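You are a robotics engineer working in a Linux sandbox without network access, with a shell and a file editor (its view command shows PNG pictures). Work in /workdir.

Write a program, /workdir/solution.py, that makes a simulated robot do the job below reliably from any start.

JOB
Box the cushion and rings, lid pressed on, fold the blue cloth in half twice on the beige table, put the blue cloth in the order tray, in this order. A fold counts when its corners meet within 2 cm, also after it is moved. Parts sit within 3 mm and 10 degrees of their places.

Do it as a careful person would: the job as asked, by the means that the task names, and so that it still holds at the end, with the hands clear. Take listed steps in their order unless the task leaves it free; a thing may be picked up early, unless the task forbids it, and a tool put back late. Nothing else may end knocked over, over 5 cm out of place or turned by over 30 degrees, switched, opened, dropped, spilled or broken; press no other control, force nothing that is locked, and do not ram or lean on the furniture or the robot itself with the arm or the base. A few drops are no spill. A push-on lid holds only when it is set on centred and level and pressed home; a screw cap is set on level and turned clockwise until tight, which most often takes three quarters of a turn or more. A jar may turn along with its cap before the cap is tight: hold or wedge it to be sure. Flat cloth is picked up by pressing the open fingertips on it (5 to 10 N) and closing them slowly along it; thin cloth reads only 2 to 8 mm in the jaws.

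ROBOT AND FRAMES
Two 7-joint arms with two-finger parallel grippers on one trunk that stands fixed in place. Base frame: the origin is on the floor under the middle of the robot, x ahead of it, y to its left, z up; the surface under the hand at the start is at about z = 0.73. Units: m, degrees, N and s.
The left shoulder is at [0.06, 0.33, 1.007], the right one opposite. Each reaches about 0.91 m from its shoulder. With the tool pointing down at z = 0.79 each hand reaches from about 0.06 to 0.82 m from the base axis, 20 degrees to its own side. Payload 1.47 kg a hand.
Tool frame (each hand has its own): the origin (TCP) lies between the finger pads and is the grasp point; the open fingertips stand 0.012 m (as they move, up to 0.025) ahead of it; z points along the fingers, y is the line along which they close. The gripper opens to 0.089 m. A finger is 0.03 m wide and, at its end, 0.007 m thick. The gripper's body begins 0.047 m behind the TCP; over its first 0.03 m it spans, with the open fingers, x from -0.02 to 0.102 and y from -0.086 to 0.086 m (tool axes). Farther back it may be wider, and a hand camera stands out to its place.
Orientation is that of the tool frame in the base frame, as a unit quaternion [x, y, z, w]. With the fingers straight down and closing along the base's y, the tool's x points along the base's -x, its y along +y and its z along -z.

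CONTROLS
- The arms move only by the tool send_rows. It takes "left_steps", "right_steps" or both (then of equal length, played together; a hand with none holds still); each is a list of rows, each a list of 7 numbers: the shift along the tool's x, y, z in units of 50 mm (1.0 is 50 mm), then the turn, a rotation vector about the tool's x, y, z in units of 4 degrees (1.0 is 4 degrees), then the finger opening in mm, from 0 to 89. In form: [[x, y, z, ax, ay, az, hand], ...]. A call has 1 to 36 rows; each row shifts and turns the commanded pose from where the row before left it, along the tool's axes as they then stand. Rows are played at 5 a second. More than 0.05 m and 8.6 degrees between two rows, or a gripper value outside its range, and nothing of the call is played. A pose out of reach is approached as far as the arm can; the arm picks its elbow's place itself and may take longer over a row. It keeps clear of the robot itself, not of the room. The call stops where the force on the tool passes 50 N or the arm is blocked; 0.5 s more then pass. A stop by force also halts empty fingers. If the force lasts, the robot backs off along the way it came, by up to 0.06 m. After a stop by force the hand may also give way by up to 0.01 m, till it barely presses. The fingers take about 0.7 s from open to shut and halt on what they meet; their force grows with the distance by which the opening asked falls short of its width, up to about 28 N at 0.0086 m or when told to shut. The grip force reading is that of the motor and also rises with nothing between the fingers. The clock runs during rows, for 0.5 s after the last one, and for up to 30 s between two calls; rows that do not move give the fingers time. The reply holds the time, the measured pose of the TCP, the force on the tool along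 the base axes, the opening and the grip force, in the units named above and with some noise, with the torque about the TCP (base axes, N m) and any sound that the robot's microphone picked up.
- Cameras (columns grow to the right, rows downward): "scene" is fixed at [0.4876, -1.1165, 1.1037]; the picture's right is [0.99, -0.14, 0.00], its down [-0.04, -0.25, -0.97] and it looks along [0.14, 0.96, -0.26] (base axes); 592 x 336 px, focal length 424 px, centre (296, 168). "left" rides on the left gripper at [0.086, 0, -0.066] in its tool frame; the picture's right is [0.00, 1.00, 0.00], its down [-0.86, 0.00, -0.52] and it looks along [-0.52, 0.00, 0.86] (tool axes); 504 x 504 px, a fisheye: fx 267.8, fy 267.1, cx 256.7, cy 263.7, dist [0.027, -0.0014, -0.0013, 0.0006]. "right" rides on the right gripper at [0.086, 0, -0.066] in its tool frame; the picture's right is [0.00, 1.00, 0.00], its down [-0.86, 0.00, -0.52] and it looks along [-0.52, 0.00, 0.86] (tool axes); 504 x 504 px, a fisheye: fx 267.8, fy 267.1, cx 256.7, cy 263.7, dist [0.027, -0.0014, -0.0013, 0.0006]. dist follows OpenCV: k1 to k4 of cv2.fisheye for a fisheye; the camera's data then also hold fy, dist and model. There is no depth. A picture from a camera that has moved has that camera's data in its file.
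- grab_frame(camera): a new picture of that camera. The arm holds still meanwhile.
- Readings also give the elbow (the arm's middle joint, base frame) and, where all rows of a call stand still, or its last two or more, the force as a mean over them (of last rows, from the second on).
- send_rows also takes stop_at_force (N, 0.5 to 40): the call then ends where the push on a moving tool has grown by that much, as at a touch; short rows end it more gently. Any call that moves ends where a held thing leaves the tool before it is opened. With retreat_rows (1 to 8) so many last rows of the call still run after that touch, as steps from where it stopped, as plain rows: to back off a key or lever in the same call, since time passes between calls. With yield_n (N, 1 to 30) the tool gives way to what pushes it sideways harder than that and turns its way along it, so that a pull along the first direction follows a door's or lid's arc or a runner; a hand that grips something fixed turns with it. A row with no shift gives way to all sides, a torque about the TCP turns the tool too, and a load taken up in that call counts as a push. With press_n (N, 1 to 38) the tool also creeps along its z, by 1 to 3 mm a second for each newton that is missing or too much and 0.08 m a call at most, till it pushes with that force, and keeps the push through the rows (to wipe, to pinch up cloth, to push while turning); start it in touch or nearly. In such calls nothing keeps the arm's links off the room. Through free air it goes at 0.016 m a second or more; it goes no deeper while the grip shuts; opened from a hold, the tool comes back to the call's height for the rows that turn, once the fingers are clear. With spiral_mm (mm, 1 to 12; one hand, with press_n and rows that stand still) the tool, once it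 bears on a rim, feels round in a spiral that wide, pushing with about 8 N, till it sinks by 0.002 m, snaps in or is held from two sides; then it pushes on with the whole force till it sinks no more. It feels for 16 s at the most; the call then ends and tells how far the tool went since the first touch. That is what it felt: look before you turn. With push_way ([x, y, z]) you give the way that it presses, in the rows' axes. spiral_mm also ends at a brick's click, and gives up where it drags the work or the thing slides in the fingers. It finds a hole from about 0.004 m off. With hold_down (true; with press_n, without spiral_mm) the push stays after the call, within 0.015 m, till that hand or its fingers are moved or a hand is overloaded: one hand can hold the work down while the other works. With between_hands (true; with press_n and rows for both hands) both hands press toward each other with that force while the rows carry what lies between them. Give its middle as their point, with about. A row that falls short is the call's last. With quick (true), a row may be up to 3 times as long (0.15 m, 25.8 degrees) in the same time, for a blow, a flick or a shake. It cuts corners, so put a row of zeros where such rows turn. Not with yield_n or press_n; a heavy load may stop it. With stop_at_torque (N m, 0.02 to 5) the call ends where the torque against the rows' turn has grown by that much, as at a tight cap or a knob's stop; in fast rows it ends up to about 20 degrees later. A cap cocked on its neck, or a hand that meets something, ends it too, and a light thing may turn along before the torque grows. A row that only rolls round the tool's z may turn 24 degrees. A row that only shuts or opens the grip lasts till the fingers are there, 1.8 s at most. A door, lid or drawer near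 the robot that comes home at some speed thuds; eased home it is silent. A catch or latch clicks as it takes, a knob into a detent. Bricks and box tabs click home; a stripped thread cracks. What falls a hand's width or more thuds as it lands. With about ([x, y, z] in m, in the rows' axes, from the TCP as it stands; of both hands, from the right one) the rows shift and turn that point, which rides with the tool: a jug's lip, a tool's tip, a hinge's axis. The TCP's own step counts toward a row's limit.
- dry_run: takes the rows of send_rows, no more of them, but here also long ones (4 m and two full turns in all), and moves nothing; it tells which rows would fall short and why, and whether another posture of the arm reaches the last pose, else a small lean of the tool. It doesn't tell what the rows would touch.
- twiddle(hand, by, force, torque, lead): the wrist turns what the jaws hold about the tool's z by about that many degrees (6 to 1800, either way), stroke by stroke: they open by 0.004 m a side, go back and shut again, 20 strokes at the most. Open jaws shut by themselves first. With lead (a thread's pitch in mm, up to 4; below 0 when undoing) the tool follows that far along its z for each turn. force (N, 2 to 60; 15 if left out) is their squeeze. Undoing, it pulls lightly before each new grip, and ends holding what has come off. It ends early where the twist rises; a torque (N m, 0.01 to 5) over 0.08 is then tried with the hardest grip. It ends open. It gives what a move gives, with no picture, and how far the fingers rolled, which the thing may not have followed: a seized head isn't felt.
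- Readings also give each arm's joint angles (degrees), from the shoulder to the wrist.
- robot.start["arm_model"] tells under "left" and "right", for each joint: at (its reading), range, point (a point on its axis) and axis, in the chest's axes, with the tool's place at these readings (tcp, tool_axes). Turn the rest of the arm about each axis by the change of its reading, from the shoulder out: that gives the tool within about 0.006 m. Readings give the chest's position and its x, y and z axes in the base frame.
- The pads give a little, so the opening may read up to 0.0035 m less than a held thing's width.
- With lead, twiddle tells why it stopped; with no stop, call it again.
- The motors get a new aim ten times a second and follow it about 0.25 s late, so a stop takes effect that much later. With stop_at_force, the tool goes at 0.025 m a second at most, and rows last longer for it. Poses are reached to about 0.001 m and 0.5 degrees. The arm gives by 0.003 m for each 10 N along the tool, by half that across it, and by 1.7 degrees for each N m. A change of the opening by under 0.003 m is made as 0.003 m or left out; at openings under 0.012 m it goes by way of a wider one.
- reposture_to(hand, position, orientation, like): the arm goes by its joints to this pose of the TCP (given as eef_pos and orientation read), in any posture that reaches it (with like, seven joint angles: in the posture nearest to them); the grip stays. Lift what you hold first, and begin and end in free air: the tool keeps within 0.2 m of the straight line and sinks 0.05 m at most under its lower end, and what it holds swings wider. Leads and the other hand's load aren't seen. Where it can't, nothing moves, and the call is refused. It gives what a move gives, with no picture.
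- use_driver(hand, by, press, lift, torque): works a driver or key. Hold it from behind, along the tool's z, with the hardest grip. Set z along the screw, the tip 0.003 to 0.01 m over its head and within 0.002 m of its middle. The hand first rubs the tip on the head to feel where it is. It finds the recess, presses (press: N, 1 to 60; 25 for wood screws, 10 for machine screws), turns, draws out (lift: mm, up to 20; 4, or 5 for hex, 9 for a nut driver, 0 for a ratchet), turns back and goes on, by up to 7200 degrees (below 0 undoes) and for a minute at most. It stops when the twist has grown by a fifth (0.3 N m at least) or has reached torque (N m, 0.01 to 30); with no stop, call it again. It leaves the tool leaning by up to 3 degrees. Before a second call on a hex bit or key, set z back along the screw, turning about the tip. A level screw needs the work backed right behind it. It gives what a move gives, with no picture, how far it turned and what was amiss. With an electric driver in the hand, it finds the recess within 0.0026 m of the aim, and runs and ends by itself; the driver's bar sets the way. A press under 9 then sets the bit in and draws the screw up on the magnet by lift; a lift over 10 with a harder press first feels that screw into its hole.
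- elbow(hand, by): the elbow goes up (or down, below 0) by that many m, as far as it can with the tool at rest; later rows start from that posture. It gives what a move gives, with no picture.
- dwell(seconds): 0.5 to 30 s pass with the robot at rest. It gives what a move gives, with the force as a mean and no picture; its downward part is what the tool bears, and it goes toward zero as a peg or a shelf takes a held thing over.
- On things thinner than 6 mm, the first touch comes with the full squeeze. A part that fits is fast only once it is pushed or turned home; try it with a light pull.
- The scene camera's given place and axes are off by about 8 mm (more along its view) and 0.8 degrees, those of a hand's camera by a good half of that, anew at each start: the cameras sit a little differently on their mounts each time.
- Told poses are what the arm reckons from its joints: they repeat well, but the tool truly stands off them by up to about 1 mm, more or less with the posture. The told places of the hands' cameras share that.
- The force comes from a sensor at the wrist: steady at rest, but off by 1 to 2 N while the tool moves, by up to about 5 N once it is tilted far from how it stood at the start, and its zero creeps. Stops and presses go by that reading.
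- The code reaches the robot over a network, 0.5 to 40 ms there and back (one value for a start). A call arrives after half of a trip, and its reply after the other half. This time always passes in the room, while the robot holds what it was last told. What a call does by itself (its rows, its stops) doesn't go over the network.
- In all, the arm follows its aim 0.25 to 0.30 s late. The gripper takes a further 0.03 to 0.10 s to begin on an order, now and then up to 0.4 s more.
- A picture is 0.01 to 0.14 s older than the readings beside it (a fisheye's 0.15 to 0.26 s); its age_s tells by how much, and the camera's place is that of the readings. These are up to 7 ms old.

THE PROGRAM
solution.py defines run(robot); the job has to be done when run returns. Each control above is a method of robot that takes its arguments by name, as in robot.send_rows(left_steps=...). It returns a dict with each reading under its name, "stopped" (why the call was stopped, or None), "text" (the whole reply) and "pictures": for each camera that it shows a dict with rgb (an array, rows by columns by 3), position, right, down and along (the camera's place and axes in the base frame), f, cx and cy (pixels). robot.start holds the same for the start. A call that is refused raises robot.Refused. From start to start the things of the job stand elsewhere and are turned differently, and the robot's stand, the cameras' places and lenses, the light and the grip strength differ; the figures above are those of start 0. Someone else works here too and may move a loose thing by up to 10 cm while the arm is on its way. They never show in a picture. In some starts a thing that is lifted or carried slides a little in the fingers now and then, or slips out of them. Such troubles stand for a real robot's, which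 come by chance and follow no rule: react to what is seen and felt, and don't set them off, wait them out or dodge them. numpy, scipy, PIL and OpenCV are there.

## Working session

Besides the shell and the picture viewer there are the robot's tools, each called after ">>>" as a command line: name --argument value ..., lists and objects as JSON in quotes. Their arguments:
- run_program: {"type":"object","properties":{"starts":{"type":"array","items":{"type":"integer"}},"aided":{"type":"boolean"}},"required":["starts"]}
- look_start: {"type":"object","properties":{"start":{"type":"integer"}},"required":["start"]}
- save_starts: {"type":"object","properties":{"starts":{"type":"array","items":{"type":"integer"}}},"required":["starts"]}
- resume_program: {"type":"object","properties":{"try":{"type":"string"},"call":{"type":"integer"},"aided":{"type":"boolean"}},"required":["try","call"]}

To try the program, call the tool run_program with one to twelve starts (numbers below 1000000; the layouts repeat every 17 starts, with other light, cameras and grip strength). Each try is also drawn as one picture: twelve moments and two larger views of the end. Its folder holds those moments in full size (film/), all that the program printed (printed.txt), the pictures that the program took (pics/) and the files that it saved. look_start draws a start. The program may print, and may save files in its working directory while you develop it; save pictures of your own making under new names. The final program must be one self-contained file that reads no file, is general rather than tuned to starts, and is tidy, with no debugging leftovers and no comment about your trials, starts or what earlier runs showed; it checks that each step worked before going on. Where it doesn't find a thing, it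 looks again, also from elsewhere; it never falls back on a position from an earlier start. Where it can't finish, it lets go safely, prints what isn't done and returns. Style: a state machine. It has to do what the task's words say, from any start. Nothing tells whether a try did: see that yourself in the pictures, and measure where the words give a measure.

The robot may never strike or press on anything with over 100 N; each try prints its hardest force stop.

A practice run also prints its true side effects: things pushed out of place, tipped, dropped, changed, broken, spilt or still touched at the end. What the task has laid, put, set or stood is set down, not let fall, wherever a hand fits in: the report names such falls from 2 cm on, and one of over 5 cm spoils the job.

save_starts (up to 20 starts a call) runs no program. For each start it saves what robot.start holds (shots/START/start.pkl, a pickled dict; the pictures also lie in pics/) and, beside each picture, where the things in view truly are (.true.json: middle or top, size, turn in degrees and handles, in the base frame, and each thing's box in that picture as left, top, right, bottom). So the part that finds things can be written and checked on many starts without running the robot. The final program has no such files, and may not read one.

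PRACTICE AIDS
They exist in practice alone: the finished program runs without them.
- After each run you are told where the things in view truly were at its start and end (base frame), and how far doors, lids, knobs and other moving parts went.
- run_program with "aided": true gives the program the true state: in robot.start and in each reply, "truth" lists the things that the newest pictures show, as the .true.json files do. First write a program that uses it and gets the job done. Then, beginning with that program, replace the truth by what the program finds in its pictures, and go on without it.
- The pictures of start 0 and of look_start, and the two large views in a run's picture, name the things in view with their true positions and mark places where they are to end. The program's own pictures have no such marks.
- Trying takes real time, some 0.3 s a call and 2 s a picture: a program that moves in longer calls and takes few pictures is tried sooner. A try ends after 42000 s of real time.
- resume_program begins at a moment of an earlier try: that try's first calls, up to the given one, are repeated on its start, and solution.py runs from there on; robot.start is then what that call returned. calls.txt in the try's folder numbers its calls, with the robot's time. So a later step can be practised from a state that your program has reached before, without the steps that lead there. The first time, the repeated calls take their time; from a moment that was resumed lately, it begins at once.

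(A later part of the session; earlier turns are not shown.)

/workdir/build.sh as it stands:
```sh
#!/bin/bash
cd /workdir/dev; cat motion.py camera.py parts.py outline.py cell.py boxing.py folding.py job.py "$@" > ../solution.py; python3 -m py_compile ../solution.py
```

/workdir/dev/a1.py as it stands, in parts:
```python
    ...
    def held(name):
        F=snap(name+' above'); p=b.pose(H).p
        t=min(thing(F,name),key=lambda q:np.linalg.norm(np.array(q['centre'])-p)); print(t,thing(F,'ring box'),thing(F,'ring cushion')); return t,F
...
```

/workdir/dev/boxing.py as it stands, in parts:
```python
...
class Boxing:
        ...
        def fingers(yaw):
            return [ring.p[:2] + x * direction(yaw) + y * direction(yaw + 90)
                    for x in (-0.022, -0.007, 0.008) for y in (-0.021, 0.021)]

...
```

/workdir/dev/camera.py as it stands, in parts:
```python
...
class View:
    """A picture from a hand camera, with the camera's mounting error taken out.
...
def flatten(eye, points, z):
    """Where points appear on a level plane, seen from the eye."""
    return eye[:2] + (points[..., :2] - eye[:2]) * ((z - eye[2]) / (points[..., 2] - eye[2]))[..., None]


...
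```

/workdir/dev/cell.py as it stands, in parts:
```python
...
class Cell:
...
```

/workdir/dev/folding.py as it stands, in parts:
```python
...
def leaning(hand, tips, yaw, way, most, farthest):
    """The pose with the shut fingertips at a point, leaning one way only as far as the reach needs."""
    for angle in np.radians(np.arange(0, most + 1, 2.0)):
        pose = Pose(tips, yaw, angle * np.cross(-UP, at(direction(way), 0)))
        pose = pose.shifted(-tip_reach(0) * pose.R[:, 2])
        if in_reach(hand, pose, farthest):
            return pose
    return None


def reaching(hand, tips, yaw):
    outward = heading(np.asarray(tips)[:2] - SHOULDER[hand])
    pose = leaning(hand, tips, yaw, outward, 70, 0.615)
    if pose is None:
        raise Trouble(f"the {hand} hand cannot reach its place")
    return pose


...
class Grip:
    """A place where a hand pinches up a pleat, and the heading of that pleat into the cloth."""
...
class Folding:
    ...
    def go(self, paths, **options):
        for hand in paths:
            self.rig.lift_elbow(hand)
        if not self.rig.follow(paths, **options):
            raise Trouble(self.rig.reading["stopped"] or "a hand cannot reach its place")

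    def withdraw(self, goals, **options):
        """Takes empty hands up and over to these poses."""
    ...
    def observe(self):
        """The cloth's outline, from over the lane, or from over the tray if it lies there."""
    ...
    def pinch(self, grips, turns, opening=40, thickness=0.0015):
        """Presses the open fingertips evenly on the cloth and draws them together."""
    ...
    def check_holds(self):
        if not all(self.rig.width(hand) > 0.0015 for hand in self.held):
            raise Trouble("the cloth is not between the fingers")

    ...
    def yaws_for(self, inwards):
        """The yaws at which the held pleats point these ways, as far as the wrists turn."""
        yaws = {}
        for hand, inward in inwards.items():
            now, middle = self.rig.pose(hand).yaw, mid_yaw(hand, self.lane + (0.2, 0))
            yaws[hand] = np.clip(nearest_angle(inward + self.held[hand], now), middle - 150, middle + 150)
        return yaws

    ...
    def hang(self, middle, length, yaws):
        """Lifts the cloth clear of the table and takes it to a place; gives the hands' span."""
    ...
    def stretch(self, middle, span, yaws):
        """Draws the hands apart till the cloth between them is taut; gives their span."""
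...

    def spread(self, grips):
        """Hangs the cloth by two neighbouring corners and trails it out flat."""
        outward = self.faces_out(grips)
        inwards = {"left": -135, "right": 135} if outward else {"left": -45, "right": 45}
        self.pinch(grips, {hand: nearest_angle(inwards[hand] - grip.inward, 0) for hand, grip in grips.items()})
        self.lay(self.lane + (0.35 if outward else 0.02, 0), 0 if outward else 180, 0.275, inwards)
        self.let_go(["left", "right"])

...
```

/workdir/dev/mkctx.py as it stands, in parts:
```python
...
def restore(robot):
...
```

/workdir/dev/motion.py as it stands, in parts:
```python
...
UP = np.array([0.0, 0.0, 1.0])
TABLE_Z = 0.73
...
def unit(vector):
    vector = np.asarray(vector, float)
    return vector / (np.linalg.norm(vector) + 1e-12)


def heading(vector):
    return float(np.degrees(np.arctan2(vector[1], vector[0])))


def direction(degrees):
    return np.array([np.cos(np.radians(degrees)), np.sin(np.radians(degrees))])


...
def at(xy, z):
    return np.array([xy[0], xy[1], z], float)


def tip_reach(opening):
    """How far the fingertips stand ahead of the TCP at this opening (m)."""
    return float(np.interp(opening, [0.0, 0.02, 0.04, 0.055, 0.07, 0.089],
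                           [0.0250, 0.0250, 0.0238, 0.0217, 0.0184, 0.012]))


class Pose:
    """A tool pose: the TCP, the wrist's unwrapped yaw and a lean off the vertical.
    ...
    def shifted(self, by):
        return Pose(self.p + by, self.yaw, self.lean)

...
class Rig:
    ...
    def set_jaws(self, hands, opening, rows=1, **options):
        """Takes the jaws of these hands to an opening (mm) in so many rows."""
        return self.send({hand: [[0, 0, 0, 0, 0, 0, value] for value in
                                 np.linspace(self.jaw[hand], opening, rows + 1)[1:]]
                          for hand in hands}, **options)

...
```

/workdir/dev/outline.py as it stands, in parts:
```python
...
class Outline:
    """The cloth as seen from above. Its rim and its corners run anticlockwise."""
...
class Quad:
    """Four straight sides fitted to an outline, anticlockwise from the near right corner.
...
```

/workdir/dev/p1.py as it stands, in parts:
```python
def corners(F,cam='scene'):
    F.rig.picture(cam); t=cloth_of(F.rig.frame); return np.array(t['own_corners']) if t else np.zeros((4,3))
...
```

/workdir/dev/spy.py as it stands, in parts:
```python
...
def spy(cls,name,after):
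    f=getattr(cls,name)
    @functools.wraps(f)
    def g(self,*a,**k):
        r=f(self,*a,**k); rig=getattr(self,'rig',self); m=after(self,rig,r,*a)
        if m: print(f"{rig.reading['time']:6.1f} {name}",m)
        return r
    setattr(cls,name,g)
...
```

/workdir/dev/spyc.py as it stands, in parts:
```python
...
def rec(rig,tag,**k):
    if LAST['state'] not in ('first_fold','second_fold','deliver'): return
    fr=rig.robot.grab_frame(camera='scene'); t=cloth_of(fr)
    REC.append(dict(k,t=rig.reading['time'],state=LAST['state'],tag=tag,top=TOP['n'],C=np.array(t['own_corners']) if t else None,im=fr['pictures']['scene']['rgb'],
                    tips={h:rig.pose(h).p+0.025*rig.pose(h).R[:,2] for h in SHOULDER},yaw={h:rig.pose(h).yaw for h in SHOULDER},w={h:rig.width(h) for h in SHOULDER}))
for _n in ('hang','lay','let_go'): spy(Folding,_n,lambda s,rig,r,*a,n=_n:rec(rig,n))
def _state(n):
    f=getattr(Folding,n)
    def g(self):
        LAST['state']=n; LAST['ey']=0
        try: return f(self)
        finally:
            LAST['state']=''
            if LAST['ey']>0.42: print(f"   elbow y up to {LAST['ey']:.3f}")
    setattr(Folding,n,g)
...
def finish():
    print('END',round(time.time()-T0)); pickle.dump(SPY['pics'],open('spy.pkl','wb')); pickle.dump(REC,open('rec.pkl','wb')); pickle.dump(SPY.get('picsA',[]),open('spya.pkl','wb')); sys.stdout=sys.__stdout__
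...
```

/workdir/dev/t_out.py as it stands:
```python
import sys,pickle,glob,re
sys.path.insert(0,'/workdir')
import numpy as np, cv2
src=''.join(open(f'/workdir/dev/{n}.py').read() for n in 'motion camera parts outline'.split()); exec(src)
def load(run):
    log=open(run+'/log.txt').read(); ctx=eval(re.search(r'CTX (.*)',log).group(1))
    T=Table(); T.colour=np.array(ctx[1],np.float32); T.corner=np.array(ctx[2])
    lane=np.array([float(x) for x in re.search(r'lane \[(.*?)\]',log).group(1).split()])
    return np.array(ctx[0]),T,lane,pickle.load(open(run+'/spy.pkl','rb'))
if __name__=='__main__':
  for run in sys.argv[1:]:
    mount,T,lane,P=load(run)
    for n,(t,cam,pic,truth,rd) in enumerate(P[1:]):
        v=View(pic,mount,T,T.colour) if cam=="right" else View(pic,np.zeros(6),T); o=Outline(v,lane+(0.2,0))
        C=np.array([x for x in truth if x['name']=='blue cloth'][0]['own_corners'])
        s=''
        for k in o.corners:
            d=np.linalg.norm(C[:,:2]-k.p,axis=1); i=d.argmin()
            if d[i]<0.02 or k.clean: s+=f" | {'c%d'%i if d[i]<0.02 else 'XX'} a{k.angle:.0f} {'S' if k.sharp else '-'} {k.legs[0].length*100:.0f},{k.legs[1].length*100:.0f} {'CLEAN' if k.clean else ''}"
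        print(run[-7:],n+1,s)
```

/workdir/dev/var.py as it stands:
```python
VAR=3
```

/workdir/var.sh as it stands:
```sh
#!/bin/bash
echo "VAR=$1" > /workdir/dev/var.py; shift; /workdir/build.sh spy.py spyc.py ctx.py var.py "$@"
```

>>> resume_program --try "029_start3" --call 190 --aided true

```text
start 3: the program ran to its end; ended at 564 s after 132 calls; force stops 0; side effects: none; picture: runs/032_start3/film.png
truly, at the start (base frame, m): ring box middle [0.292, -0.216, 0.747], turned 126.0 degrees; ring cushion middle [0.439, -0.122, 0.751], turned -162.0 degrees; copper ring middle [0.392, -0.191, 0.75], turned 118.0 degrees; copper ring middle [0.266, -0.353, 0.741], turned -18.0 degrees; copper ring middle [0.324, -0.357, 0.741], turned 132.0 degrees; ring box lid middle [0.292, -0.05, 0.754], turned -125.0 degrees; blue cloth middle [0.431, 0.129, 0.746], its own corners [[0.494, 0.043, 0.731], [0.43, 0.132, 0.731], [0.338, 0.237, 0.731], [0.498, 0.132, 0.731]], 28% lying open; beige table top [0.596, 0.152, 0.73], turned 90.0 degrees; order tray top [0.382, 0.446, 0.734], turned -100.0 degrees; grey work board middle [0.377, -0.156, 0.737], turned -75.0 degrees
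truly, at the end (base frame, m): ring box middle [0.619, -0.266, 0.738], turned 180.0 degrees; ring box lid middle [0.619, -0.266, 0.762], turned 180.0 degrees; blue cloth middle [0.563, 0.122, 0.735], its own corners [[0.706, 0.271, 0.746], [0.711, -0.011, 0.734], [0.402, -0.021, 0.74], [0.475, 0.232, 0.748]], 73% lying open; beige table top [0.596, 0.152, 0.73], turned 90.0 degrees; order tray top [0.382, 0.446, 0.734], turned -100.0 degrees; order tray middle [0.382, 0.446, 0.744], turned -100.0 degrees; grey work board middle [0.377, -0.156, 0.737], turned -75.0 degrees
```

```bash
cd /workdir && tail -n +3 runs/032_start3/log.txt | cut -c1-200; python3 rec.py 032
```

```text
size up
 315.4 elbow left [-0.1449, 0.394, 1.213] -> [-0.1401, 0.326, 1.2278] tcp [0.28 0.4  1.  ]
 317.2 observe top1 cover 1.05 true [307 305 306 304] diag [435 430] quad [297 304 313 309] flaw 7
first fold
 343.5 shut w 0.0024 F 20.9
 347.1 shut w 0.0024 F 25.1
 348.4 pinch r 4.9>2.4mm 20N  +0.3/-0.1 -0.1/0.1 l 8.4>2.4mm 24N  -0.3/0.2 -0.1/0.2
 353.6 stretch 0.264 -> 0.269
size up
 365.9 observe top2 cover 0.59 true [ 40 316  18 310] diag [306 322] quad [174 314 158 319] flaw 11
second fold
 381.7 pinch l 2.4>45.6mm 2N  +0.6/0.2 +0.3/0.1
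  trouble: the pinch has missed the cloth, or a layer of it
size up
 384.4 elbow right [0.0089, -0.4431, 1.278] -> [-0.0031, -0.38, 1.294] tcp [ 0.42 -0.33  1.03]
 388.0 observe top3 cover 0.57 true [ 39 304  17 299] diag [294 310] quad [174 303 157 310] flaw 9
second fold
 402.5 pinch l 3.2>3.2mm 25N  +0.5/-0.0 +0.3/-0.1
size up
 416.0 observe top4 cover 0.31 true [45 87 55 44] diag [39 93] quad [176 163 157 180] flaw 12
draw out
 438.8 shut w 0.0027 F 20.4
 440.1 pinch l 4.1>2.7mm 20N  -0.6/-0.3 -0.0/-0.5
open
 455.2 observe top5 cover 0.56
 469.0 pinch r 2.4>2.4mm 25N  +0.2/-0.4 -0.1/-0.1
 476.4 stretch 0.325 -> 0.340
open
 486.8 observe top6 cover 0.57
 512.9 shut w 0.0024 F 19.9
 514.3 pinch r 4.9>2.4mm 20N  -0.4/0.1 -0.2/0.2
 520.5 stretch 0.318 -> 0.323
open
 531.2 observe top7 cover 0.61
 543.7 pinch r 2.4>2.4mm 25N  -0.4/0.1 -0.2/-0.0
 549.8 stretch 0.240 -> 0.245
   elbow y up to 0.432
size up
  trouble: out of time
not done: the step 'size up' and all that follows it
END 983
     3 top1 first_ off [9, 13] len [307, 306] w 2.4/2.4 | hang 24,-3,-27 11,9,-1 | let_ 40,6 14,11
     3 top2 second
     3 top3 second w 3.2 | hang -14,42,-6 25,-6,-9 -15,-18,-30 | let_ -9,53 28,-26 -15,-40 MAX 93
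```

```bash
cd /workdir
python3 - <<'E'
import pickle,cv2,numpy as np
R=pickle.load(open('runs/032_start3/rec.pkl','rb'))
for e in R[:5]: print(e['tag'],(e['C']*1000).round().astype(int).tolist(),{h[0]:(p*1000).round().astype(int).tolist() for h,p in e['tips'].items()},{h[0]:round(y) for h,y in e['yaw'].items()},e.get('grips'))
ims=[cv2.resize(e['im'][50:230,120:330,::-1],None,fx=2,fy=2) for e in R if e['tag'] in('hang','lay')]
t=[cv2.resize(cv2.imread(f'runs/032_start3/top0{i}.png'),(420,388)) for i in (1,2,3,4)]
cv2.imwrite('v/a.png',np.vstack([np.hstack(ims),np.hstack(t)]))
E
```

```text
before [[588, -18, 735], [596, 287, 735], [290, 299, 741], [281, -5, 734]] {'l': [421, 370, 1005], 'r': [470, 51, 999]} {'l': 180, 'r': 180} {'right': (array([0.43071401, 0.00999903]), 88.91510974723727), 'left': (array([0.4356765 , 0.27204917]), -91.08489025276273)}
pinched [[583, -16, 733], [575, 298, 734], [302, 295, 741], [303, -5, 735]] {'l': [435, 273, 751], 'r': [430, 9, 751]} {'l': 89, 'r': 269} None
hang [[669, -20, 757], [645, 286, 773], [634, 277, 774], [645, -17, 784]] {'l': [640, 262, 915], 'r': [639, 0, 914]} {'l': 90, 'r': 270} None
lay [[568, -20, 732], [551, 294, 733], [538, 282, 731], [528, -27, 731]] {'l': [411, 266, 744], 'r': [411, -4, 744]} {'l': 90, 'r': 270} None
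let_go [[569, -20, 733], [548, 295, 733], [534, 284, 731], [529, -26, 731]] {'l': [410, 266, 811], 'r': [411, -4, 810]} {'l': 90, 'r': 270} None
```

View /workdir/v/a.png

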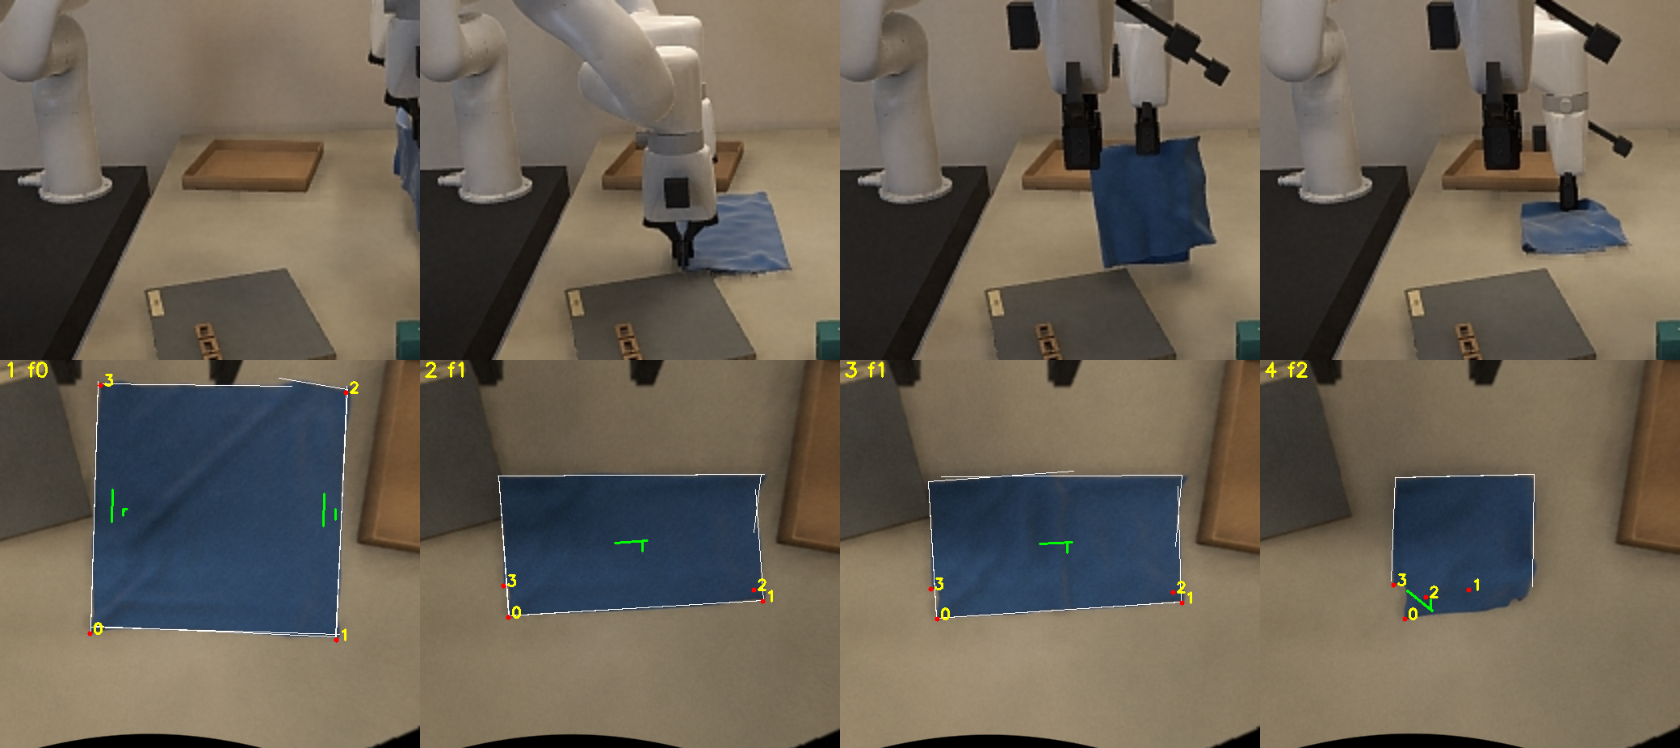

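```bash
cd /workdir && cat dev/camera.py | sed -n 1,146p; cat dev/t_quad.py
```

```text
# --------------------------------------------------------------------------
# Cameras and colours
# --------------------------------------------------------------------------

class View:
    """A picture from a hand camera, with the camera's mounting error taken out.

    The error is a shift (m) and a rotation vector, both in the camera's axes.
    Colours are taken against the table's: level is the log of the brightness,
    green that of green over red, and blue that of blue over green.
    """

    def __init__(self, picture, mount, table, colour=None):
        self.table = table
        self.rgb = np.ascontiguousarray(picture["rgb"])
        self.told_p = np.array(picture["position"], float)
        u, _, vt = np.linalg.svd(np.stack([picture[k] for k in ("right", "down", "along")], 1))
        self.told_R = u @ vt
        self.focal = np.array([picture["f"], picture.get("fy", picture["f"])], float)
        self.centre = np.array([picture["cx"], picture["cy"]], float)
        self.dist = np.array(picture["dist"], float)
        self.remount(mount)
        self.white = self.table_colour()
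        if colour is not None:
            self.white = colour * self.white[1] / colour[1]
        self.colour = self.rgb.astype(np.float32) / self.white
        logs = np.log(cv2.GaussianBlur(self.colour, (0, 0), 0.8) + 0.025)
        self.level = logs[..., 1]
        self.green = logs[..., 1] - logs[..., 0]
        self.blue = logs[..., 2] - logs[..., 1]

    def table_colour(self):
        """The bare table's colour: that of the brighter part of what lies under the camera."""
        pixels = Grid(self.p, 0.2, 0.004).warp(self, self.rgb, TABLE_Z).reshape(-1, 3).astype(np.float32)
        return np.median(pixels[pixels.sum(1) >= np.percentile(pixels.sum(1), 70)], axis=0) + 1

    def remount(self, mount):
        self.p = self.told_p + self.told_R @ mount[:3]
        self.R = self.told_R @ rotation(mount[3:])

    def bend(self, angle):
        k, square = self.dist, angle * angle
        return angle * (1 + square * (k[0] + square * (k[1] + square * (k[2] + square * k[3]))))

    def project(self, points):
        local = (np.asarray(points) - self.p) @ self.R
        radius = np.hypot(local[..., 0], local[..., 1]) + 1e-12
        scale = self.bend(np.arctan2(radius, local[..., 2])) / radius
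        return self.centre + self.focal * local[..., :2] * scale[..., None]

    def rays(self, pixels):
        flat = (np.asarray(pixels, float) - self.centre) / self.focal
        radius = np.linalg.norm(flat, axis=-1) + 1e-12
        angle = radius.copy()
        for _ in range(6):
            angle += radius - self.bend(angle)
        local = np.concatenate([flat * (np.sin(angle) / radius)[..., None], np.cos(angle)[..., None]], -1)
        return local @ self.R.T

    def on_plane(self, pixels, z):
        rays = self.rays(pixels)
        return self.p + rays * ((z - self.p[2]) / np.minimum(rays[..., 2], -1e-3))[..., None]

    def sample(self, image, pixels):
        pixels = np.asarray(pixels, np.float32)
        return cv2.remap(image, pixels[..., 0], pixels[..., 1], cv2.INTER_LINEAR)


class Grid:
    """A square raster on a level plane: rows run along x, columns along y."""

    def __init__(self, centre, half, cell):
        self.cell = cell
        self.size = int(round(2 * half / cell))
        self.origin = np.asarray(centre, float)[:2] - half

    def points(self, z):
        steps = np.arange(self.size) * self.cell
        return np.stack(np.broadcast_arrays(self.origin[0] + steps[:, None], self.origin[1] + steps[None, :], z), -1)

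    def to_xy(self, pixels):
        return self.origin + np.asarray(pixels, float)[..., ::-1] * self.cell

    def to_pixels(self, xy):
        return ((np.asarray(xy, float)[..., :2] - self.origin) / self.cell)[..., ::-1]

    def warp(self, view, image, z):
        return view.sample(image, view.project(self.points(z)))

    def shown(self, view, z):
        return self.warp(view, np.ones_like(view.level), z) > 0.99


def flatten(eye, points, z):
    """Where points appear on a level plane, seen from the eye."""
    return eye[:2] + (points[..., :2] - eye[:2]) * ((z - eye[2]) / (points[..., 2] - eye[2]))[..., None]


def blobs(mask):
    labels, count = ndimage.label(mask)
    return [labels == k + 1 for k in range(count)]


def largest(mask):
    labels, count = ndimage.label(mask)
    return labels == 1 + np.argmax(np.bincount(labels.ravel())[1:]) if count else mask


def bare_table(view, grid):
    """Where the view shows a top of the table's or the board's colour."""
    level, green, blue = (grid.warp(view, image, TABLE_Z) for image in (view.level, view.green, view.blue))
    like = (np.abs(green) < 0.09) & (np.abs(blue - 0.02) < 0.14) & (level > -1.2) & grid.shown(view, TABLE_Z)
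    return largest(ndimage.binary_opening(like, iterations=max(1, int(0.005 / grid.cell))))


class Table:
    """The table's colour, and its near and right edges as far as views from high up have shown them."""

    def __init__(self):
        self.colour = None
        self.corner = np.full(2, np.inf)

    def extend(self, view):
        if self.colour is None:
            self.colour = view.white
        grid = Grid(view.p, 0.36, 0.002)
        level, green, blue = (grid.warp(view, image, TABLE_Z) for image in (view.level, view.green, view.blue))
        plain = (np.abs(green) < 0.06) & (np.abs(blue) < 0.08) & (level > -0.6)
        plain = largest(ndimage.binary_opening(plain & grid.shown(view, TABLE_Z), iterations=3))
        if not plain.any():
            return
        for axis in (0, 1):
            count = plain.sum(1 - axis)
            begins = ndimage.median_filter(count, 9) > 0.3 * count.max()
            self.corner[axis] = min(self.corner[axis], grid.origin[axis] + grid.cell * np.argmax(begins))

    def depth(self, xy):
        """How far points lie inside these edges."""
        return (np.asarray(xy)[..., :2] - self.corner).min(-1)


def on_table(view, grid, z):
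    """Where the grid has the table for its background."""
    return view.table.depth(flatten(view.p, grid.points(z), TABLE_Z)) > 0.008
import sys; sys.argv=sys.argv; exec(open('/workdir/dev/t_out.py').read().split("if __name__")[0])
for run in sys.argv[1:]:
    mount,T,lane,P=load(run)
    for n,(t,cam,pic,truth,rd) in enumerate(P):
        c=[x for x in truth if x['name']=='blue cloth']
        if not c: continue
        v=View(pic,mount,T,T.colour) if cam=="right" else View(pic,np.zeros(6),T); o=Outline(v,lane+(0.2,0)); C=np.array(c[0]['own_corners'])
        if o.cover<0.06: continue
        q=Quad(o)
        if q.flaw<0.03: print(run[-10:],n,f'cover {o.cover:.2f} flaw {q.flaw*1000:.0f}',(q.sides*1000).round(),'true off',(np.linalg.norm(C[:,None,:2]-q.corners,axis=2).min(1)*1000).round())
```

```bash
cd /workdir && cat > dev/t_bias.py <<'E'
import sys,glob; exec(open('/workdir/dev/t_out.py').read().split("if __name__")[0])
for run in sorted(sum([glob.glob(f'/workdir/runs/{a}*') for a in sys.argv[1:]],[])):
    try: mount,T,lane,P=load(run.split('/')[-1])
    except Exception as e:
        mount,T,lane,P=load(run)
    for n,(t,cam,pic,truth,rd) in enumerate(P):
        c=[x for x in (truth or []) if x['name']=='blue cloth']
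        if not c or cam!='right': continue
        v=View(pic,mount,T,T.colour); o=Outline(v,lane+(0.2,0)); C=np.array(c[0]['own_corners'])
        if o.cover<0.95: continue
        q=Quad(o); k=np.linalg.norm(C[None,:,:2]-q.corners[:,None],axis=2).argmin(1); C=C[k]; F=flatten(v.p,C,0.732)
        if q.flaw<0.015: print(run[-10:],n,'cam',v.p.round(2),'quad-true',((q.corners-C[:,:2])*1000).round().astype(int).tolist(),'z',((C[:,2]-.73)*1000).round().astype(int),'par',((F-C[:,:2])*1000).round().astype(int)[:,0],'mid',((q.middles[[0,2]]-np.array([C[:2,:2].mean(0),C[2:,:2].mean(0)]))[:,0]*1000).round())
E
python3 dev/t_bias.py 029 032
```

```text
29_start10 7 cam [0.46 0.07 1.09] quad-true [[-1, 0], [-10, 2], [0, -2], [-5, -6]] z [ 1 11  2  4] par [ 1  3  0 -1] mid [-5. -2.]
29_start11 8 cam [ 0.53 -0.01  1.1 ] quad-true [[-3, -3], [-9, 2], [1, -5], [-1, -2]] z [10 12  1  5] par [-4  3  0 -2] mid [-6. -0.]
29_start11 9 cam [ 0.53 -0.01  1.1 ] quad-true [[-6, -3], [-2, 0], [3, -6], [-3, -3]] z [10  7  1  4] par [-4  2  0 -1] mid [-4. -0.]
029_start3 5 cam [0.47 0.05 1.09] quad-true [[1, -3], [-9, 1], [-4, -1], [-9, 1]] z [ 4  5  5 11] par [-1  1  1 -5] mid [-4. -6.]
029_start3 10 cam [0.47 0.05 1.09] quad-true [[-12, -3], [0, 8], [-7, 1], [-18, 6]] z [12  8 18 23] par [ -5   2   6 -10] mid [ -6. -12.]
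029_start4 5 cam [0.51 0.05 1.09] quad-true [[9, 5], [3, -6], [-2, 3], [5, 3]] z [9 1 2 5] par [-4  0  0 -2] mid [6. 2.]
029_start6 5 cam [ 0.51 -0.01  1.09] quad-true [[1, -1], [-5, -5], [1, -3], [0, -6]] z [1 8 5 4] par [ 1  2  1 -1] mid [-2.  1.]
029_start6 10 cam [ 0.52 -0.01  1.09] quad-true [[-8, 0], [-4, 9], [-4, 0], [-5, -3]] z [ 3  4 19  6] par [-1  1  6 -2] mid [-6. -4.]
029_start6 11 cam [ 0.52 -0.01  1.09] quad-true [[-5, -2], [-1, 2], [1, 5], [8, -6]] z [ 1  2 14 11] par [ 1  0  3 -6] mid [-3.  4.]
029_start6 12 cam [ 0.52 -0.01  1.09] quad-true [[-3, 0], [-4, 3], [1, 6], [5, 1]] z [ 3  2 14  7] par [-1  0  3 -3] mid [-4.  3.]
029_start6 13 cam [ 0.52 -0.01  1.09] quad-true [[3, -4], [-4, 0], [0, 9], [13, -3]] z [ 1  2 14 17] par [ 1  0  3 -9] mid [-0.  7.]
029_start8 9 cam [0.56 0.03 1.08] quad-true [[-3, -1], [0, 0], [-1, -3], [2, 3]] z [1 1 4 1] par [1 0 1 1] mid [-2.  0.]
032_start3 0 cam [0.55 0.05 1.09] quad-true [[1, -3], [-9, 2], [-4, 0], [-10, 2]] z [ 4  5  5 11] par [-2  0  0 -7] mid [-4. -7.]
```

```bash
cd /workdir && python3 - <<'E'
p='dev/folding.py'; s=open(p).read()
s=s.replace('''def reaching(hand, tips, yaw):''','''def tilted(tips, yaw, way, degrees):
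    """The pose with the shut fingertips at a point and the fingers slanting towards a heading."""
    pose = Pose(tips, yaw, np.radians(degrees) * np.cross(-UP, at(direction(way), 0)))
    return pose.shifted(-tip_reach(0) * pose.R[:, 2])


def reaching(hand, tips, yaw):''')
s=s.replace('''    for angle in np.radians(np.arange(0, most + 1, 2.0)):
        pose = Pose(tips, yaw, angle * np.cross(-UP, at(direction(way), 0)))
        pose = pose.shifted(-tip_reach(0) * pose.R[:, 2])
        if in_reach''','''    for degrees in range(0, most + 1, 2):
        pose = tilted(tips, yaw, way, degrees)
        if in_reach''')
s=s.replace('''    def spread(self''','''    def lay_doubled(self, end, way, inwards, slant, rim=0.0):
        """Trails down a cloth that hangs by its crease, and lets the crease slip off slanting fingers."""
        rig, yaws, back = self.rig, self.yaws_for(inwards), direction(way + 180)
        span = self.hang(end + 0.22 * back, 0.135 + rim, yaws)
        if len(yaws) == 2:
            span = self.stretch(end + 0.22 * back, span, yaws)
        side = {"left": 0.5 * span * direction(90), "right": -0.5 * span * direction(90)}
        track = ((0.22, 0.145 + rim, 0.2), (0.15, 0.105 + rim / 2, 0.5), (0.025, 0.018 + rim / 4, 1), (0, 0.012 + rim / 6, 1))
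        self.go({hand: [tilted(at(end + to_go * back + side[hand], TABLE_Z + height), yaw, way + 180, share * slant)
                        for to_go, height, share in track] for hand, yaw in yaws.items()}, step=0.028, rest=1)
        self.check_holds()
        rig.set_jaws(yaws, 16)
        self.held.clear()
        self.go({hand: [rig.pose(hand).shifted(-0.045 * rig.pose(hand).R[:, 2])] for hand in yaws}, step=0.012)

    def spread(self''')
open(p,'w').write(s)
p='dev/spyc.py'; s=open(p).read()
s=s.replace("def _state(n):","spy(Folding,'lay_doubled',lambda s,rig,r,*a:rec(rig,'let_go'))\ndef _state(n):")
open(p,'w').write(s)
E
cat > dev/p4.py <<'E'
def run(robot):
    job=restore(robot); F=job.folding
    op,slant,shift,op2=((56,38,0,56),(46,45,0.004,46),(64,25,0,64))[VAR]
    try:
        F.outline=F.observe(); LAST['state']='first_fold'
        right,_,left,_=Quad(F.outline).middles+(shift,0); across=unit(left-right)
        F.pinch({"right": Grip.near(right, across, 0.022), "left": Grip.near(left, -across, 0.022)},{"right": 0, "left": 0}, op)
        F.lay_doubled(F.lane+(0.14,0),180,{"left": -90, "right": 90},slant)
        F.outline=F.observe(); LAST['state']='second_fold'
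        _,far,_,near=Quad(F.outline).middles; F.withdraw({"right": Cell.PARK["right"]})
        F.pinch({"left": Grip((near + far) / 2, heading(far - near))}, {"left": 0}, op2)
        F.lay_doubled(F.lane+(0.15,0.05),90,{"left": 0},slant)
        F.observe()
    except Trouble as e: print('TROUBLE',e)
    finally: finish()
E
./var.sh 0 p4.py
```

```text
(no output)
```

>>> resume_program --try "029_start3" --call 190 --aided true

```text
start 3: the program ran to its end; ended at 403 s after 50 calls; force stops 0; side effects: none; picture: runs/033_start3/film.png
truly, at the start (base frame, m): ring box middle [0.292, -0.216, 0.747], turned 126.0 degrees; ring cushion middle [0.439, -0.122, 0.751], turned -162.0 degrees; copper ring middle [0.392, -0.191, 0.75], turned 118.0 degrees; copper ring middle [0.266, -0.353, 0.741], turned -18.0 degrees; copper ring middle [0.324, -0.357, 0.741], turned 132.0 degrees; ring box lid middle [0.292, -0.05, 0.754], turned -125.0 degrees; blue cloth middle [0.431, 0.129, 0.746], its own corners [[0.494, 0.043, 0.731], [0.43, 0.132, 0.731], [0.338, 0.237, 0.731], [0.498, 0.132, 0.731]], 28% lying open; beige table top [0.596, 0.152, 0.73], turned 90.0 degrees; order tray top [0.382, 0.446, 0.734], turned -100.0 degrees; grey work board middle [0.377, -0.156, 0.737], turned -75.0 degrees
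truly, at the end (base frame, m): ring box middle [0.619, -0.266, 0.738], turned 180.0 degrees; ring box lid middle [0.619, -0.266, 0.762], turned 180.0 degrees; blue cloth middle [0.478, 0.126, 0.737], its own corners [[0.563, 0.049, 0.737], [0.555, 0.057, 0.732], [0.529, 0.039, 0.738], [0.542, 0.057, 0.731]], 27% lying open; beige table top [0.596, 0.152, 0.73], turned 90.0 degrees; order tray top [0.382, 0.446, 0.734], turned -100.0 degrees; order tray middle [0.382, 0.446, 0.744], turned -100.0 degrees; grey work board middle [0.377, -0.156, 0.737], turned -75.0 degrees
```

```bash
cd /workdir && tail -n +3 runs/033_start3/log.txt | cut -c1-200; python3 rec.py 033
```

```text
 315.4 elbow left [-0.1449, 0.394, 1.213] -> [-0.1401, 0.326, 1.2278] tcp [0.28 0.4  1.  ]
 317.2 observe top1 cover 1.05 true [307 305 306 304] diag [435 430] quad [297 304 313 309] flaw 7
 338.4 shut w 0.0035 F 24.6
 339.8 pinch r 2.4>2.4mm 25N  +0.8/-0.3 +0.2/0.0 l 5.1>3.5mm 25N  -1.2/-0.0 -0.3/-0.4
 344.9 stretch 0.264 -> 0.269
 351.3 elbow right [0.0499, -0.105, 1.2019] -> [0.1329, -0.1689, 1.247] tcp [ 0.46 -0.01  0.76]
 363.9 observe top2 cover 0.56 true [ 22 312  21 307] diag [318 301] quad [167 313 154 318] flaw 8
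 387.6 shut w 0.0032 F 24.1
 388.9 pinch l 4.9>3.2mm 25N  +0.2/-0.3 +0.1/-0.5
 399.9 elbow right [0.0101, -0.4491, 1.2751] -> [-0.0022, -0.3942, 1.291] tcp [ 0.42 -0.33  1.03]
 403.4 observe top3 cover 0.31 true [23 12 32 23] diag [35 13] quad [169 168 168 163] flaw 8
END 328
     3 top1 first_ off [9, 13] len [307, 306] w 3.5/2.4 | hang 32,-10,-9 27,-16,-16 | let_ 19,-10 20,-5
     3 top2 second w 3.2/16.5 | hang 14,5,7 12,-42,14 10,-7,21 | let_ 26,18 34,10 13,18 MAX 35
```

```bash
cd /workdir
sed -n 1,135p dev/boxing.py; grep -n "def calibrate" -A32 dev/parts.py; grep -n "def fit" -A40 dev/parts.py
```

```text
# --------------------------------------------------------------------------
# Boxing the cushion and the rings
# --------------------------------------------------------------------------

class Fit:
    """How a part is gripped and how it goes into or onto the box.

    grip: how far the fingertips reach down its sides; seat: its middle over
    the box's middle; depth: how far it goes in; corner: the corner of its
    mating outline; tilt: the pitch and roll at which that corner is entered
    first, by sink; over: it goes over its mate, not into it; force: the push.
    """

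    def __init__(self, grip, seat=0.0, depth=0.0, corner=(0, 0), tilt=(0, 0), sink=0.0, over=False, force=0.0):
        self.grip, self.seat, self.depth, self.corner = grip, seat, depth, corner
        self.tilt, self.sink, self.over, self.force = tilt, sink, over, force


FITS = {
    BOX: Fit(0.010),
    CUSHION: Fit(0.009, 0.008, 0.012, (0.0415, 0.0185), (4, 9), 0.003, False, 12),
    RING: Fit(0.009, 0.020, 0.011, (0.0, 0.004), (0, 24), 0.0018, False, 8),
    LID: Fit(0.016, 0.0235, 0.012, (0.042, 0.019), (5.5, 12), 0.005, True, 25),
}


def facing(body, way):
    """The same body, end for end if need be, with its x axis that way."""
    return body if body.R[:, 0] @ way >= 0 else Body(body.shape, body.p, body.R @ turn_z(180), body.support)


class Boxing:
    """The right hand's work on the box, the cushion, the rings and the lid."""

    HAND = "right"
    LOOKOUTS = [Pose((0.42, -0.33, 1.03), 180), Pose((0.50, -0.12, 1.03), 180), Pose((0.30, -0.12, 0.98), 180),
                Pose((0.58, -0.30, 0.98), 180), Pose((0.30, -0.38, 0.98), 180), Pose((0.50, 0.06, 1.00), 180)]

    def __init__(self, cell):
        self.cell, self.rig = cell, cell.rig
        self.known = {shape: [] for shape in FITS}
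        self.box = None
        self.has_cushion = False
        self.calibrated = False
        self.station = None
        self.origin = None
        self.blocked = []

    # ---- finding ----

    def in_box(self, body):
        return self.has_cushion and Patch(self.box.p, 0.083, 0.016, self.box.yaw).distance(body.p) < 0.003

    def note(self, view):
        """Takes what a view from high up shows as the places where to look for the things."""
        grid = Grid(view.p, 0.36, 0.0015)
        self.cell.table.extend(view)
        for shape in FITS:
            found = [body for body in spot(shape, view, grid) if shape is not RING or not self.in_box(body)]
            self.known[shape] = found + [old for old in self.known[shape]
                                         if all(np.linalg.norm(old.p - new.p) > 0.03 for new in found)]

    def above(self, body, z=TABLE_Z + 0.11):
        """The pose from which the camera looks down on a body."""
        middle = mid_yaw(self.HAND, body.p)
        yaw = middle if body.shape is RING else nearest_angle(body.yaw, middle, 180)
        out = body.p[:2] + 0.075 * direction(yaw) - SHOULDER[self.HAND]
        return Pose(at(SHOULDER[self.HAND] + unit(out) * np.clip(np.linalg.norm(out), 0.175, 0.69), z), yaw)

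    def measure(self, shape, view, near):
        """The exact pose of the thing of this shape that the view shows nearest to a place."""
        found = [body for body in spot(shape, view, Grid(near, 0.13, 0.001))
                 if shape is not RING or not self.in_box(body)]
        if not found:
            return None
        guess = min(found, key=lambda body: np.linalg.norm(body.p[:2] - near[:2]))
        doubt = spread(4, 4, 5, 3, 0.1, 20) if shape is RING else spread(8, 8, 5, 8, 8, 10)
        best = fit(guess, [view], doubt)
        for slide in (0.012, -0.012, 0.024, -0.024):
            if best.support < 0.8 and shape is not RING:
                best = max(best, fit(guess.moved(np.array([slide, 0, 0, 0, 0, 0])), [view], doubt),
                           key=lambda body: body.support)
        if best.support < 0.8 and shape is RING:
            flat = Body(RING, guess.p - 0.007 * UP, rotation([np.pi / 2, 0, 0]))
            best = max(best, fit(flat, [view], spread(5, 5, 5, 3, 0.1, 3)), key=lambda body: body.support)
        return best

    def locate(self, shape):
        """Finds a thing from close above; where it is not in its place, looks for it from high up."""
        lookouts = iter(self.LOOKOUTS)
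        for _ in range(14):
            if not self.known[shape]:
                lookout = next(lookouts, None)
                if lookout is None:
                    break
                self.note(self.cell.look_from(lookout))
                continue
            guess = self.known[shape].pop(0)
            view = self.cell.look_from(self.above(guess))
            body = self.measure(shape, view, guess.p)
            if body and body.support > 0.3 and np.linalg.norm(body.p[:2] - guess.p[:2]) > 0.035:
                self.known[shape].insert(0, body)
            elif body and body.support > 0.5:
                return body, view
        raise Trouble(f"the {shape.name} was not found")

    def find_box(self, view=None):
        """The box's pose: from the view if it is still in its place, else by looking for it."""
        shape, rise = (CUSHION, FITS[CUSHION].seat) if self.has_cushion else (BOX, 0.0)
        body = Body(shape, self.box.p + rise * UP, self.box.R)
        if view:
            body = fit(body, [view], spread(5, 5, 1, 1, 1, 4))
        if body.support < 0.7:
            self.known[shape] = [body]
            body, view = self.locate(shape)
        self.box = Body(BOX, body.place((0, 0, -rise)), body.R)
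        return view

    def free_place(self, view):
        """A bare, level place near the board with room for the fingers, away from the cloth's side."""
        grid = Grid(view.p, 0.36, 0.003)
        xy = grid.points(TABLE_Z)[..., :2]
        free = bare_table(view, grid) & (self.cell.board.distance(xy) > 0.005)
        for body in self.known[CUSHION] + self.known[RING] + self.known[LID]:
            free &= Patch(body.p, *body.shape.size[:2], body.yaw).distance(xy) > 0.008
        room = ndimage.minimum_filter(ndimage.distance_transform_edt(free) * grid.cell, (int(0.05 / grid.cell), 1))
        reach = np.linalg.norm(xy - SHOULDER[self.HAND], axis=2)
        worth = np.minimum(room, 0.065) - 0.3 * np.maximum(0, reach - 0.56) \
            - 0.3 * np.maximum(0, 0.35 - reach) - 0.25 * np.maximum(0, xy[..., 1] - self.cell.board.middle[1] + 0.05)
        inside = self.cell.table.depth(xy)
        worth -= 0.6 * np.maximum(0, 0.13 - inside)
        worth[(room < 0.04) | (reach > 0.65) | (inside < 0.09)] = -1
        best = np.unravel_index(np.argmax(worth), worth.shape)
158:def calibrate(body, views):
159-    """The camera's mounting error, from views of one level body; None if they disagree."""
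160-    body_doubt, mount_doubt = spread(20, 20, 0.2, 0.2, 0.2, 10), spread(4, 4, 4, 0.5, 0.5, 0.5)
161-    alone = [fit(body, [view], spread(6, 6, 4, 1, 1, 3), (0.009, 0.006, 0.004, 0.002, 0.001)) for view in views]
162-    edges = [Edges(view, found, 0.001) for view, found in zip(views, alone)]
163-
164-    def costs(trial, soft):
165-        for view in views:
166-            view.remount(trial[6:] * mount_doubt)
167-        return np.concatenate([trial] + [e.costs(body.moved(trial[:6] * body_doubt), soft) for e in edges])
168-
169-    change = np.zeros(12)
170-    for soft in (10.0, 1.0):
171-        change = least_squares(costs, change, args=(soft,)).x
172-    agree = np.median(np.abs(costs(change, 1.0))) < 0.8 and min(found.support for found in alone) > 0.6
173-    return change[6:] * mount_doubt if agree else None
174-
175-
176-# --------------------------------------------------------------------------
177-# Spotting the things in a picture
178-# --------------------------------------------------------------------------
179-
180-def long_side(points):
181-    """The middle, length, width and heading of the least rectangle round some points."""
182-    corners = cv2.boxPoints(cv2.minAreaRect(np.float32(1000 * points))) / 1000.0
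183-    short, long = sorted((corners[1] - corners[0], corners[2] - corners[1]), key=np.linalg.norm)
184-    return corners.mean(0), np.linalg.norm(long), np.linalg.norm(short), heading(long)
185-
186-
187-def spot_teal(view, grid):
188-    """The open box and the lid, which is told by the pale writing on it."""
189-    z = TABLE_Z + 0.025
190-    green, blue = grid.warp(view, view.green, z), grid.warp(view, view.blue, z)
139:def fit(guess, views, doubt, reaches=(0.006, 0.004, 0.0025, 0.0015, 0.001)):
140-    """The pose near the guess at which the body's edges meet those in the views.
141-
142-    Its support is the share of its edge points that found a clear edge there.
143-    """
144-    change = np.zeros(6)
145-    for reach in reaches:
146-        edges = [Edges(view, guess.moved(change * doubt), reach) for view in views]
147-
148-        def costs(trial):
149-            body = guess.moved(trial * doubt)
150-            return np.concatenate([trial] + [e.costs(body, max(0.7, reach / e.pixel / 3)) for e in edges])
151-
152-        change = least_squares(costs, change, max_nfev=8).x
153-    body = guess.moved(change * doubt)
154-    body.support = min(np.mean((np.abs(e.misfit(body)) < 1.3) & (e.weight > 0.25)) for e in edges)
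155-    return body
156-
157-
158-def calibrate(body, views):
159-    """The camera's mounting error, from views of one level body; None if they disagree."""
160-    body_doubt, mount_doubt = spread(20, 20, 0.2, 0.2, 0.2, 10), spread(4, 4, 4, 0.5, 0.5, 0.5)
161-    alone = [fit(body, [view], spread(6, 6, 4, 1, 1, 3), (0.009, 0.006, 0.004, 0.002, 0.001)) for view in views]
162-    edges = [Edges(view, found, 0.001) for view, found in zip(views, alone)]
163-
164-    def costs(trial, soft):
165-        for view in views:
166-            view.remount(trial[6:] * mount_doubt)
167-        return np.concatenate([trial] + [e.costs(body.moved(trial[:6] * body_doubt), soft) for e in edges])
168-
169-    change = np.zeros(12)
170-    for soft in (10.0, 1.0):
171-        change = least_squares(costs, change, args=(soft,)).x
172-    agree = np.median(np.abs(costs(change, 1.0))) < 0.8 and min(found.support for found in alone) > 0.6
173-    return change[6:] * mount_doubt if agree else None
174-
175-
176-# --------------------------------------------------------------------------
177-# Spotting the things in a picture
178-# --------------------------------------------------------------------------
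179-
```

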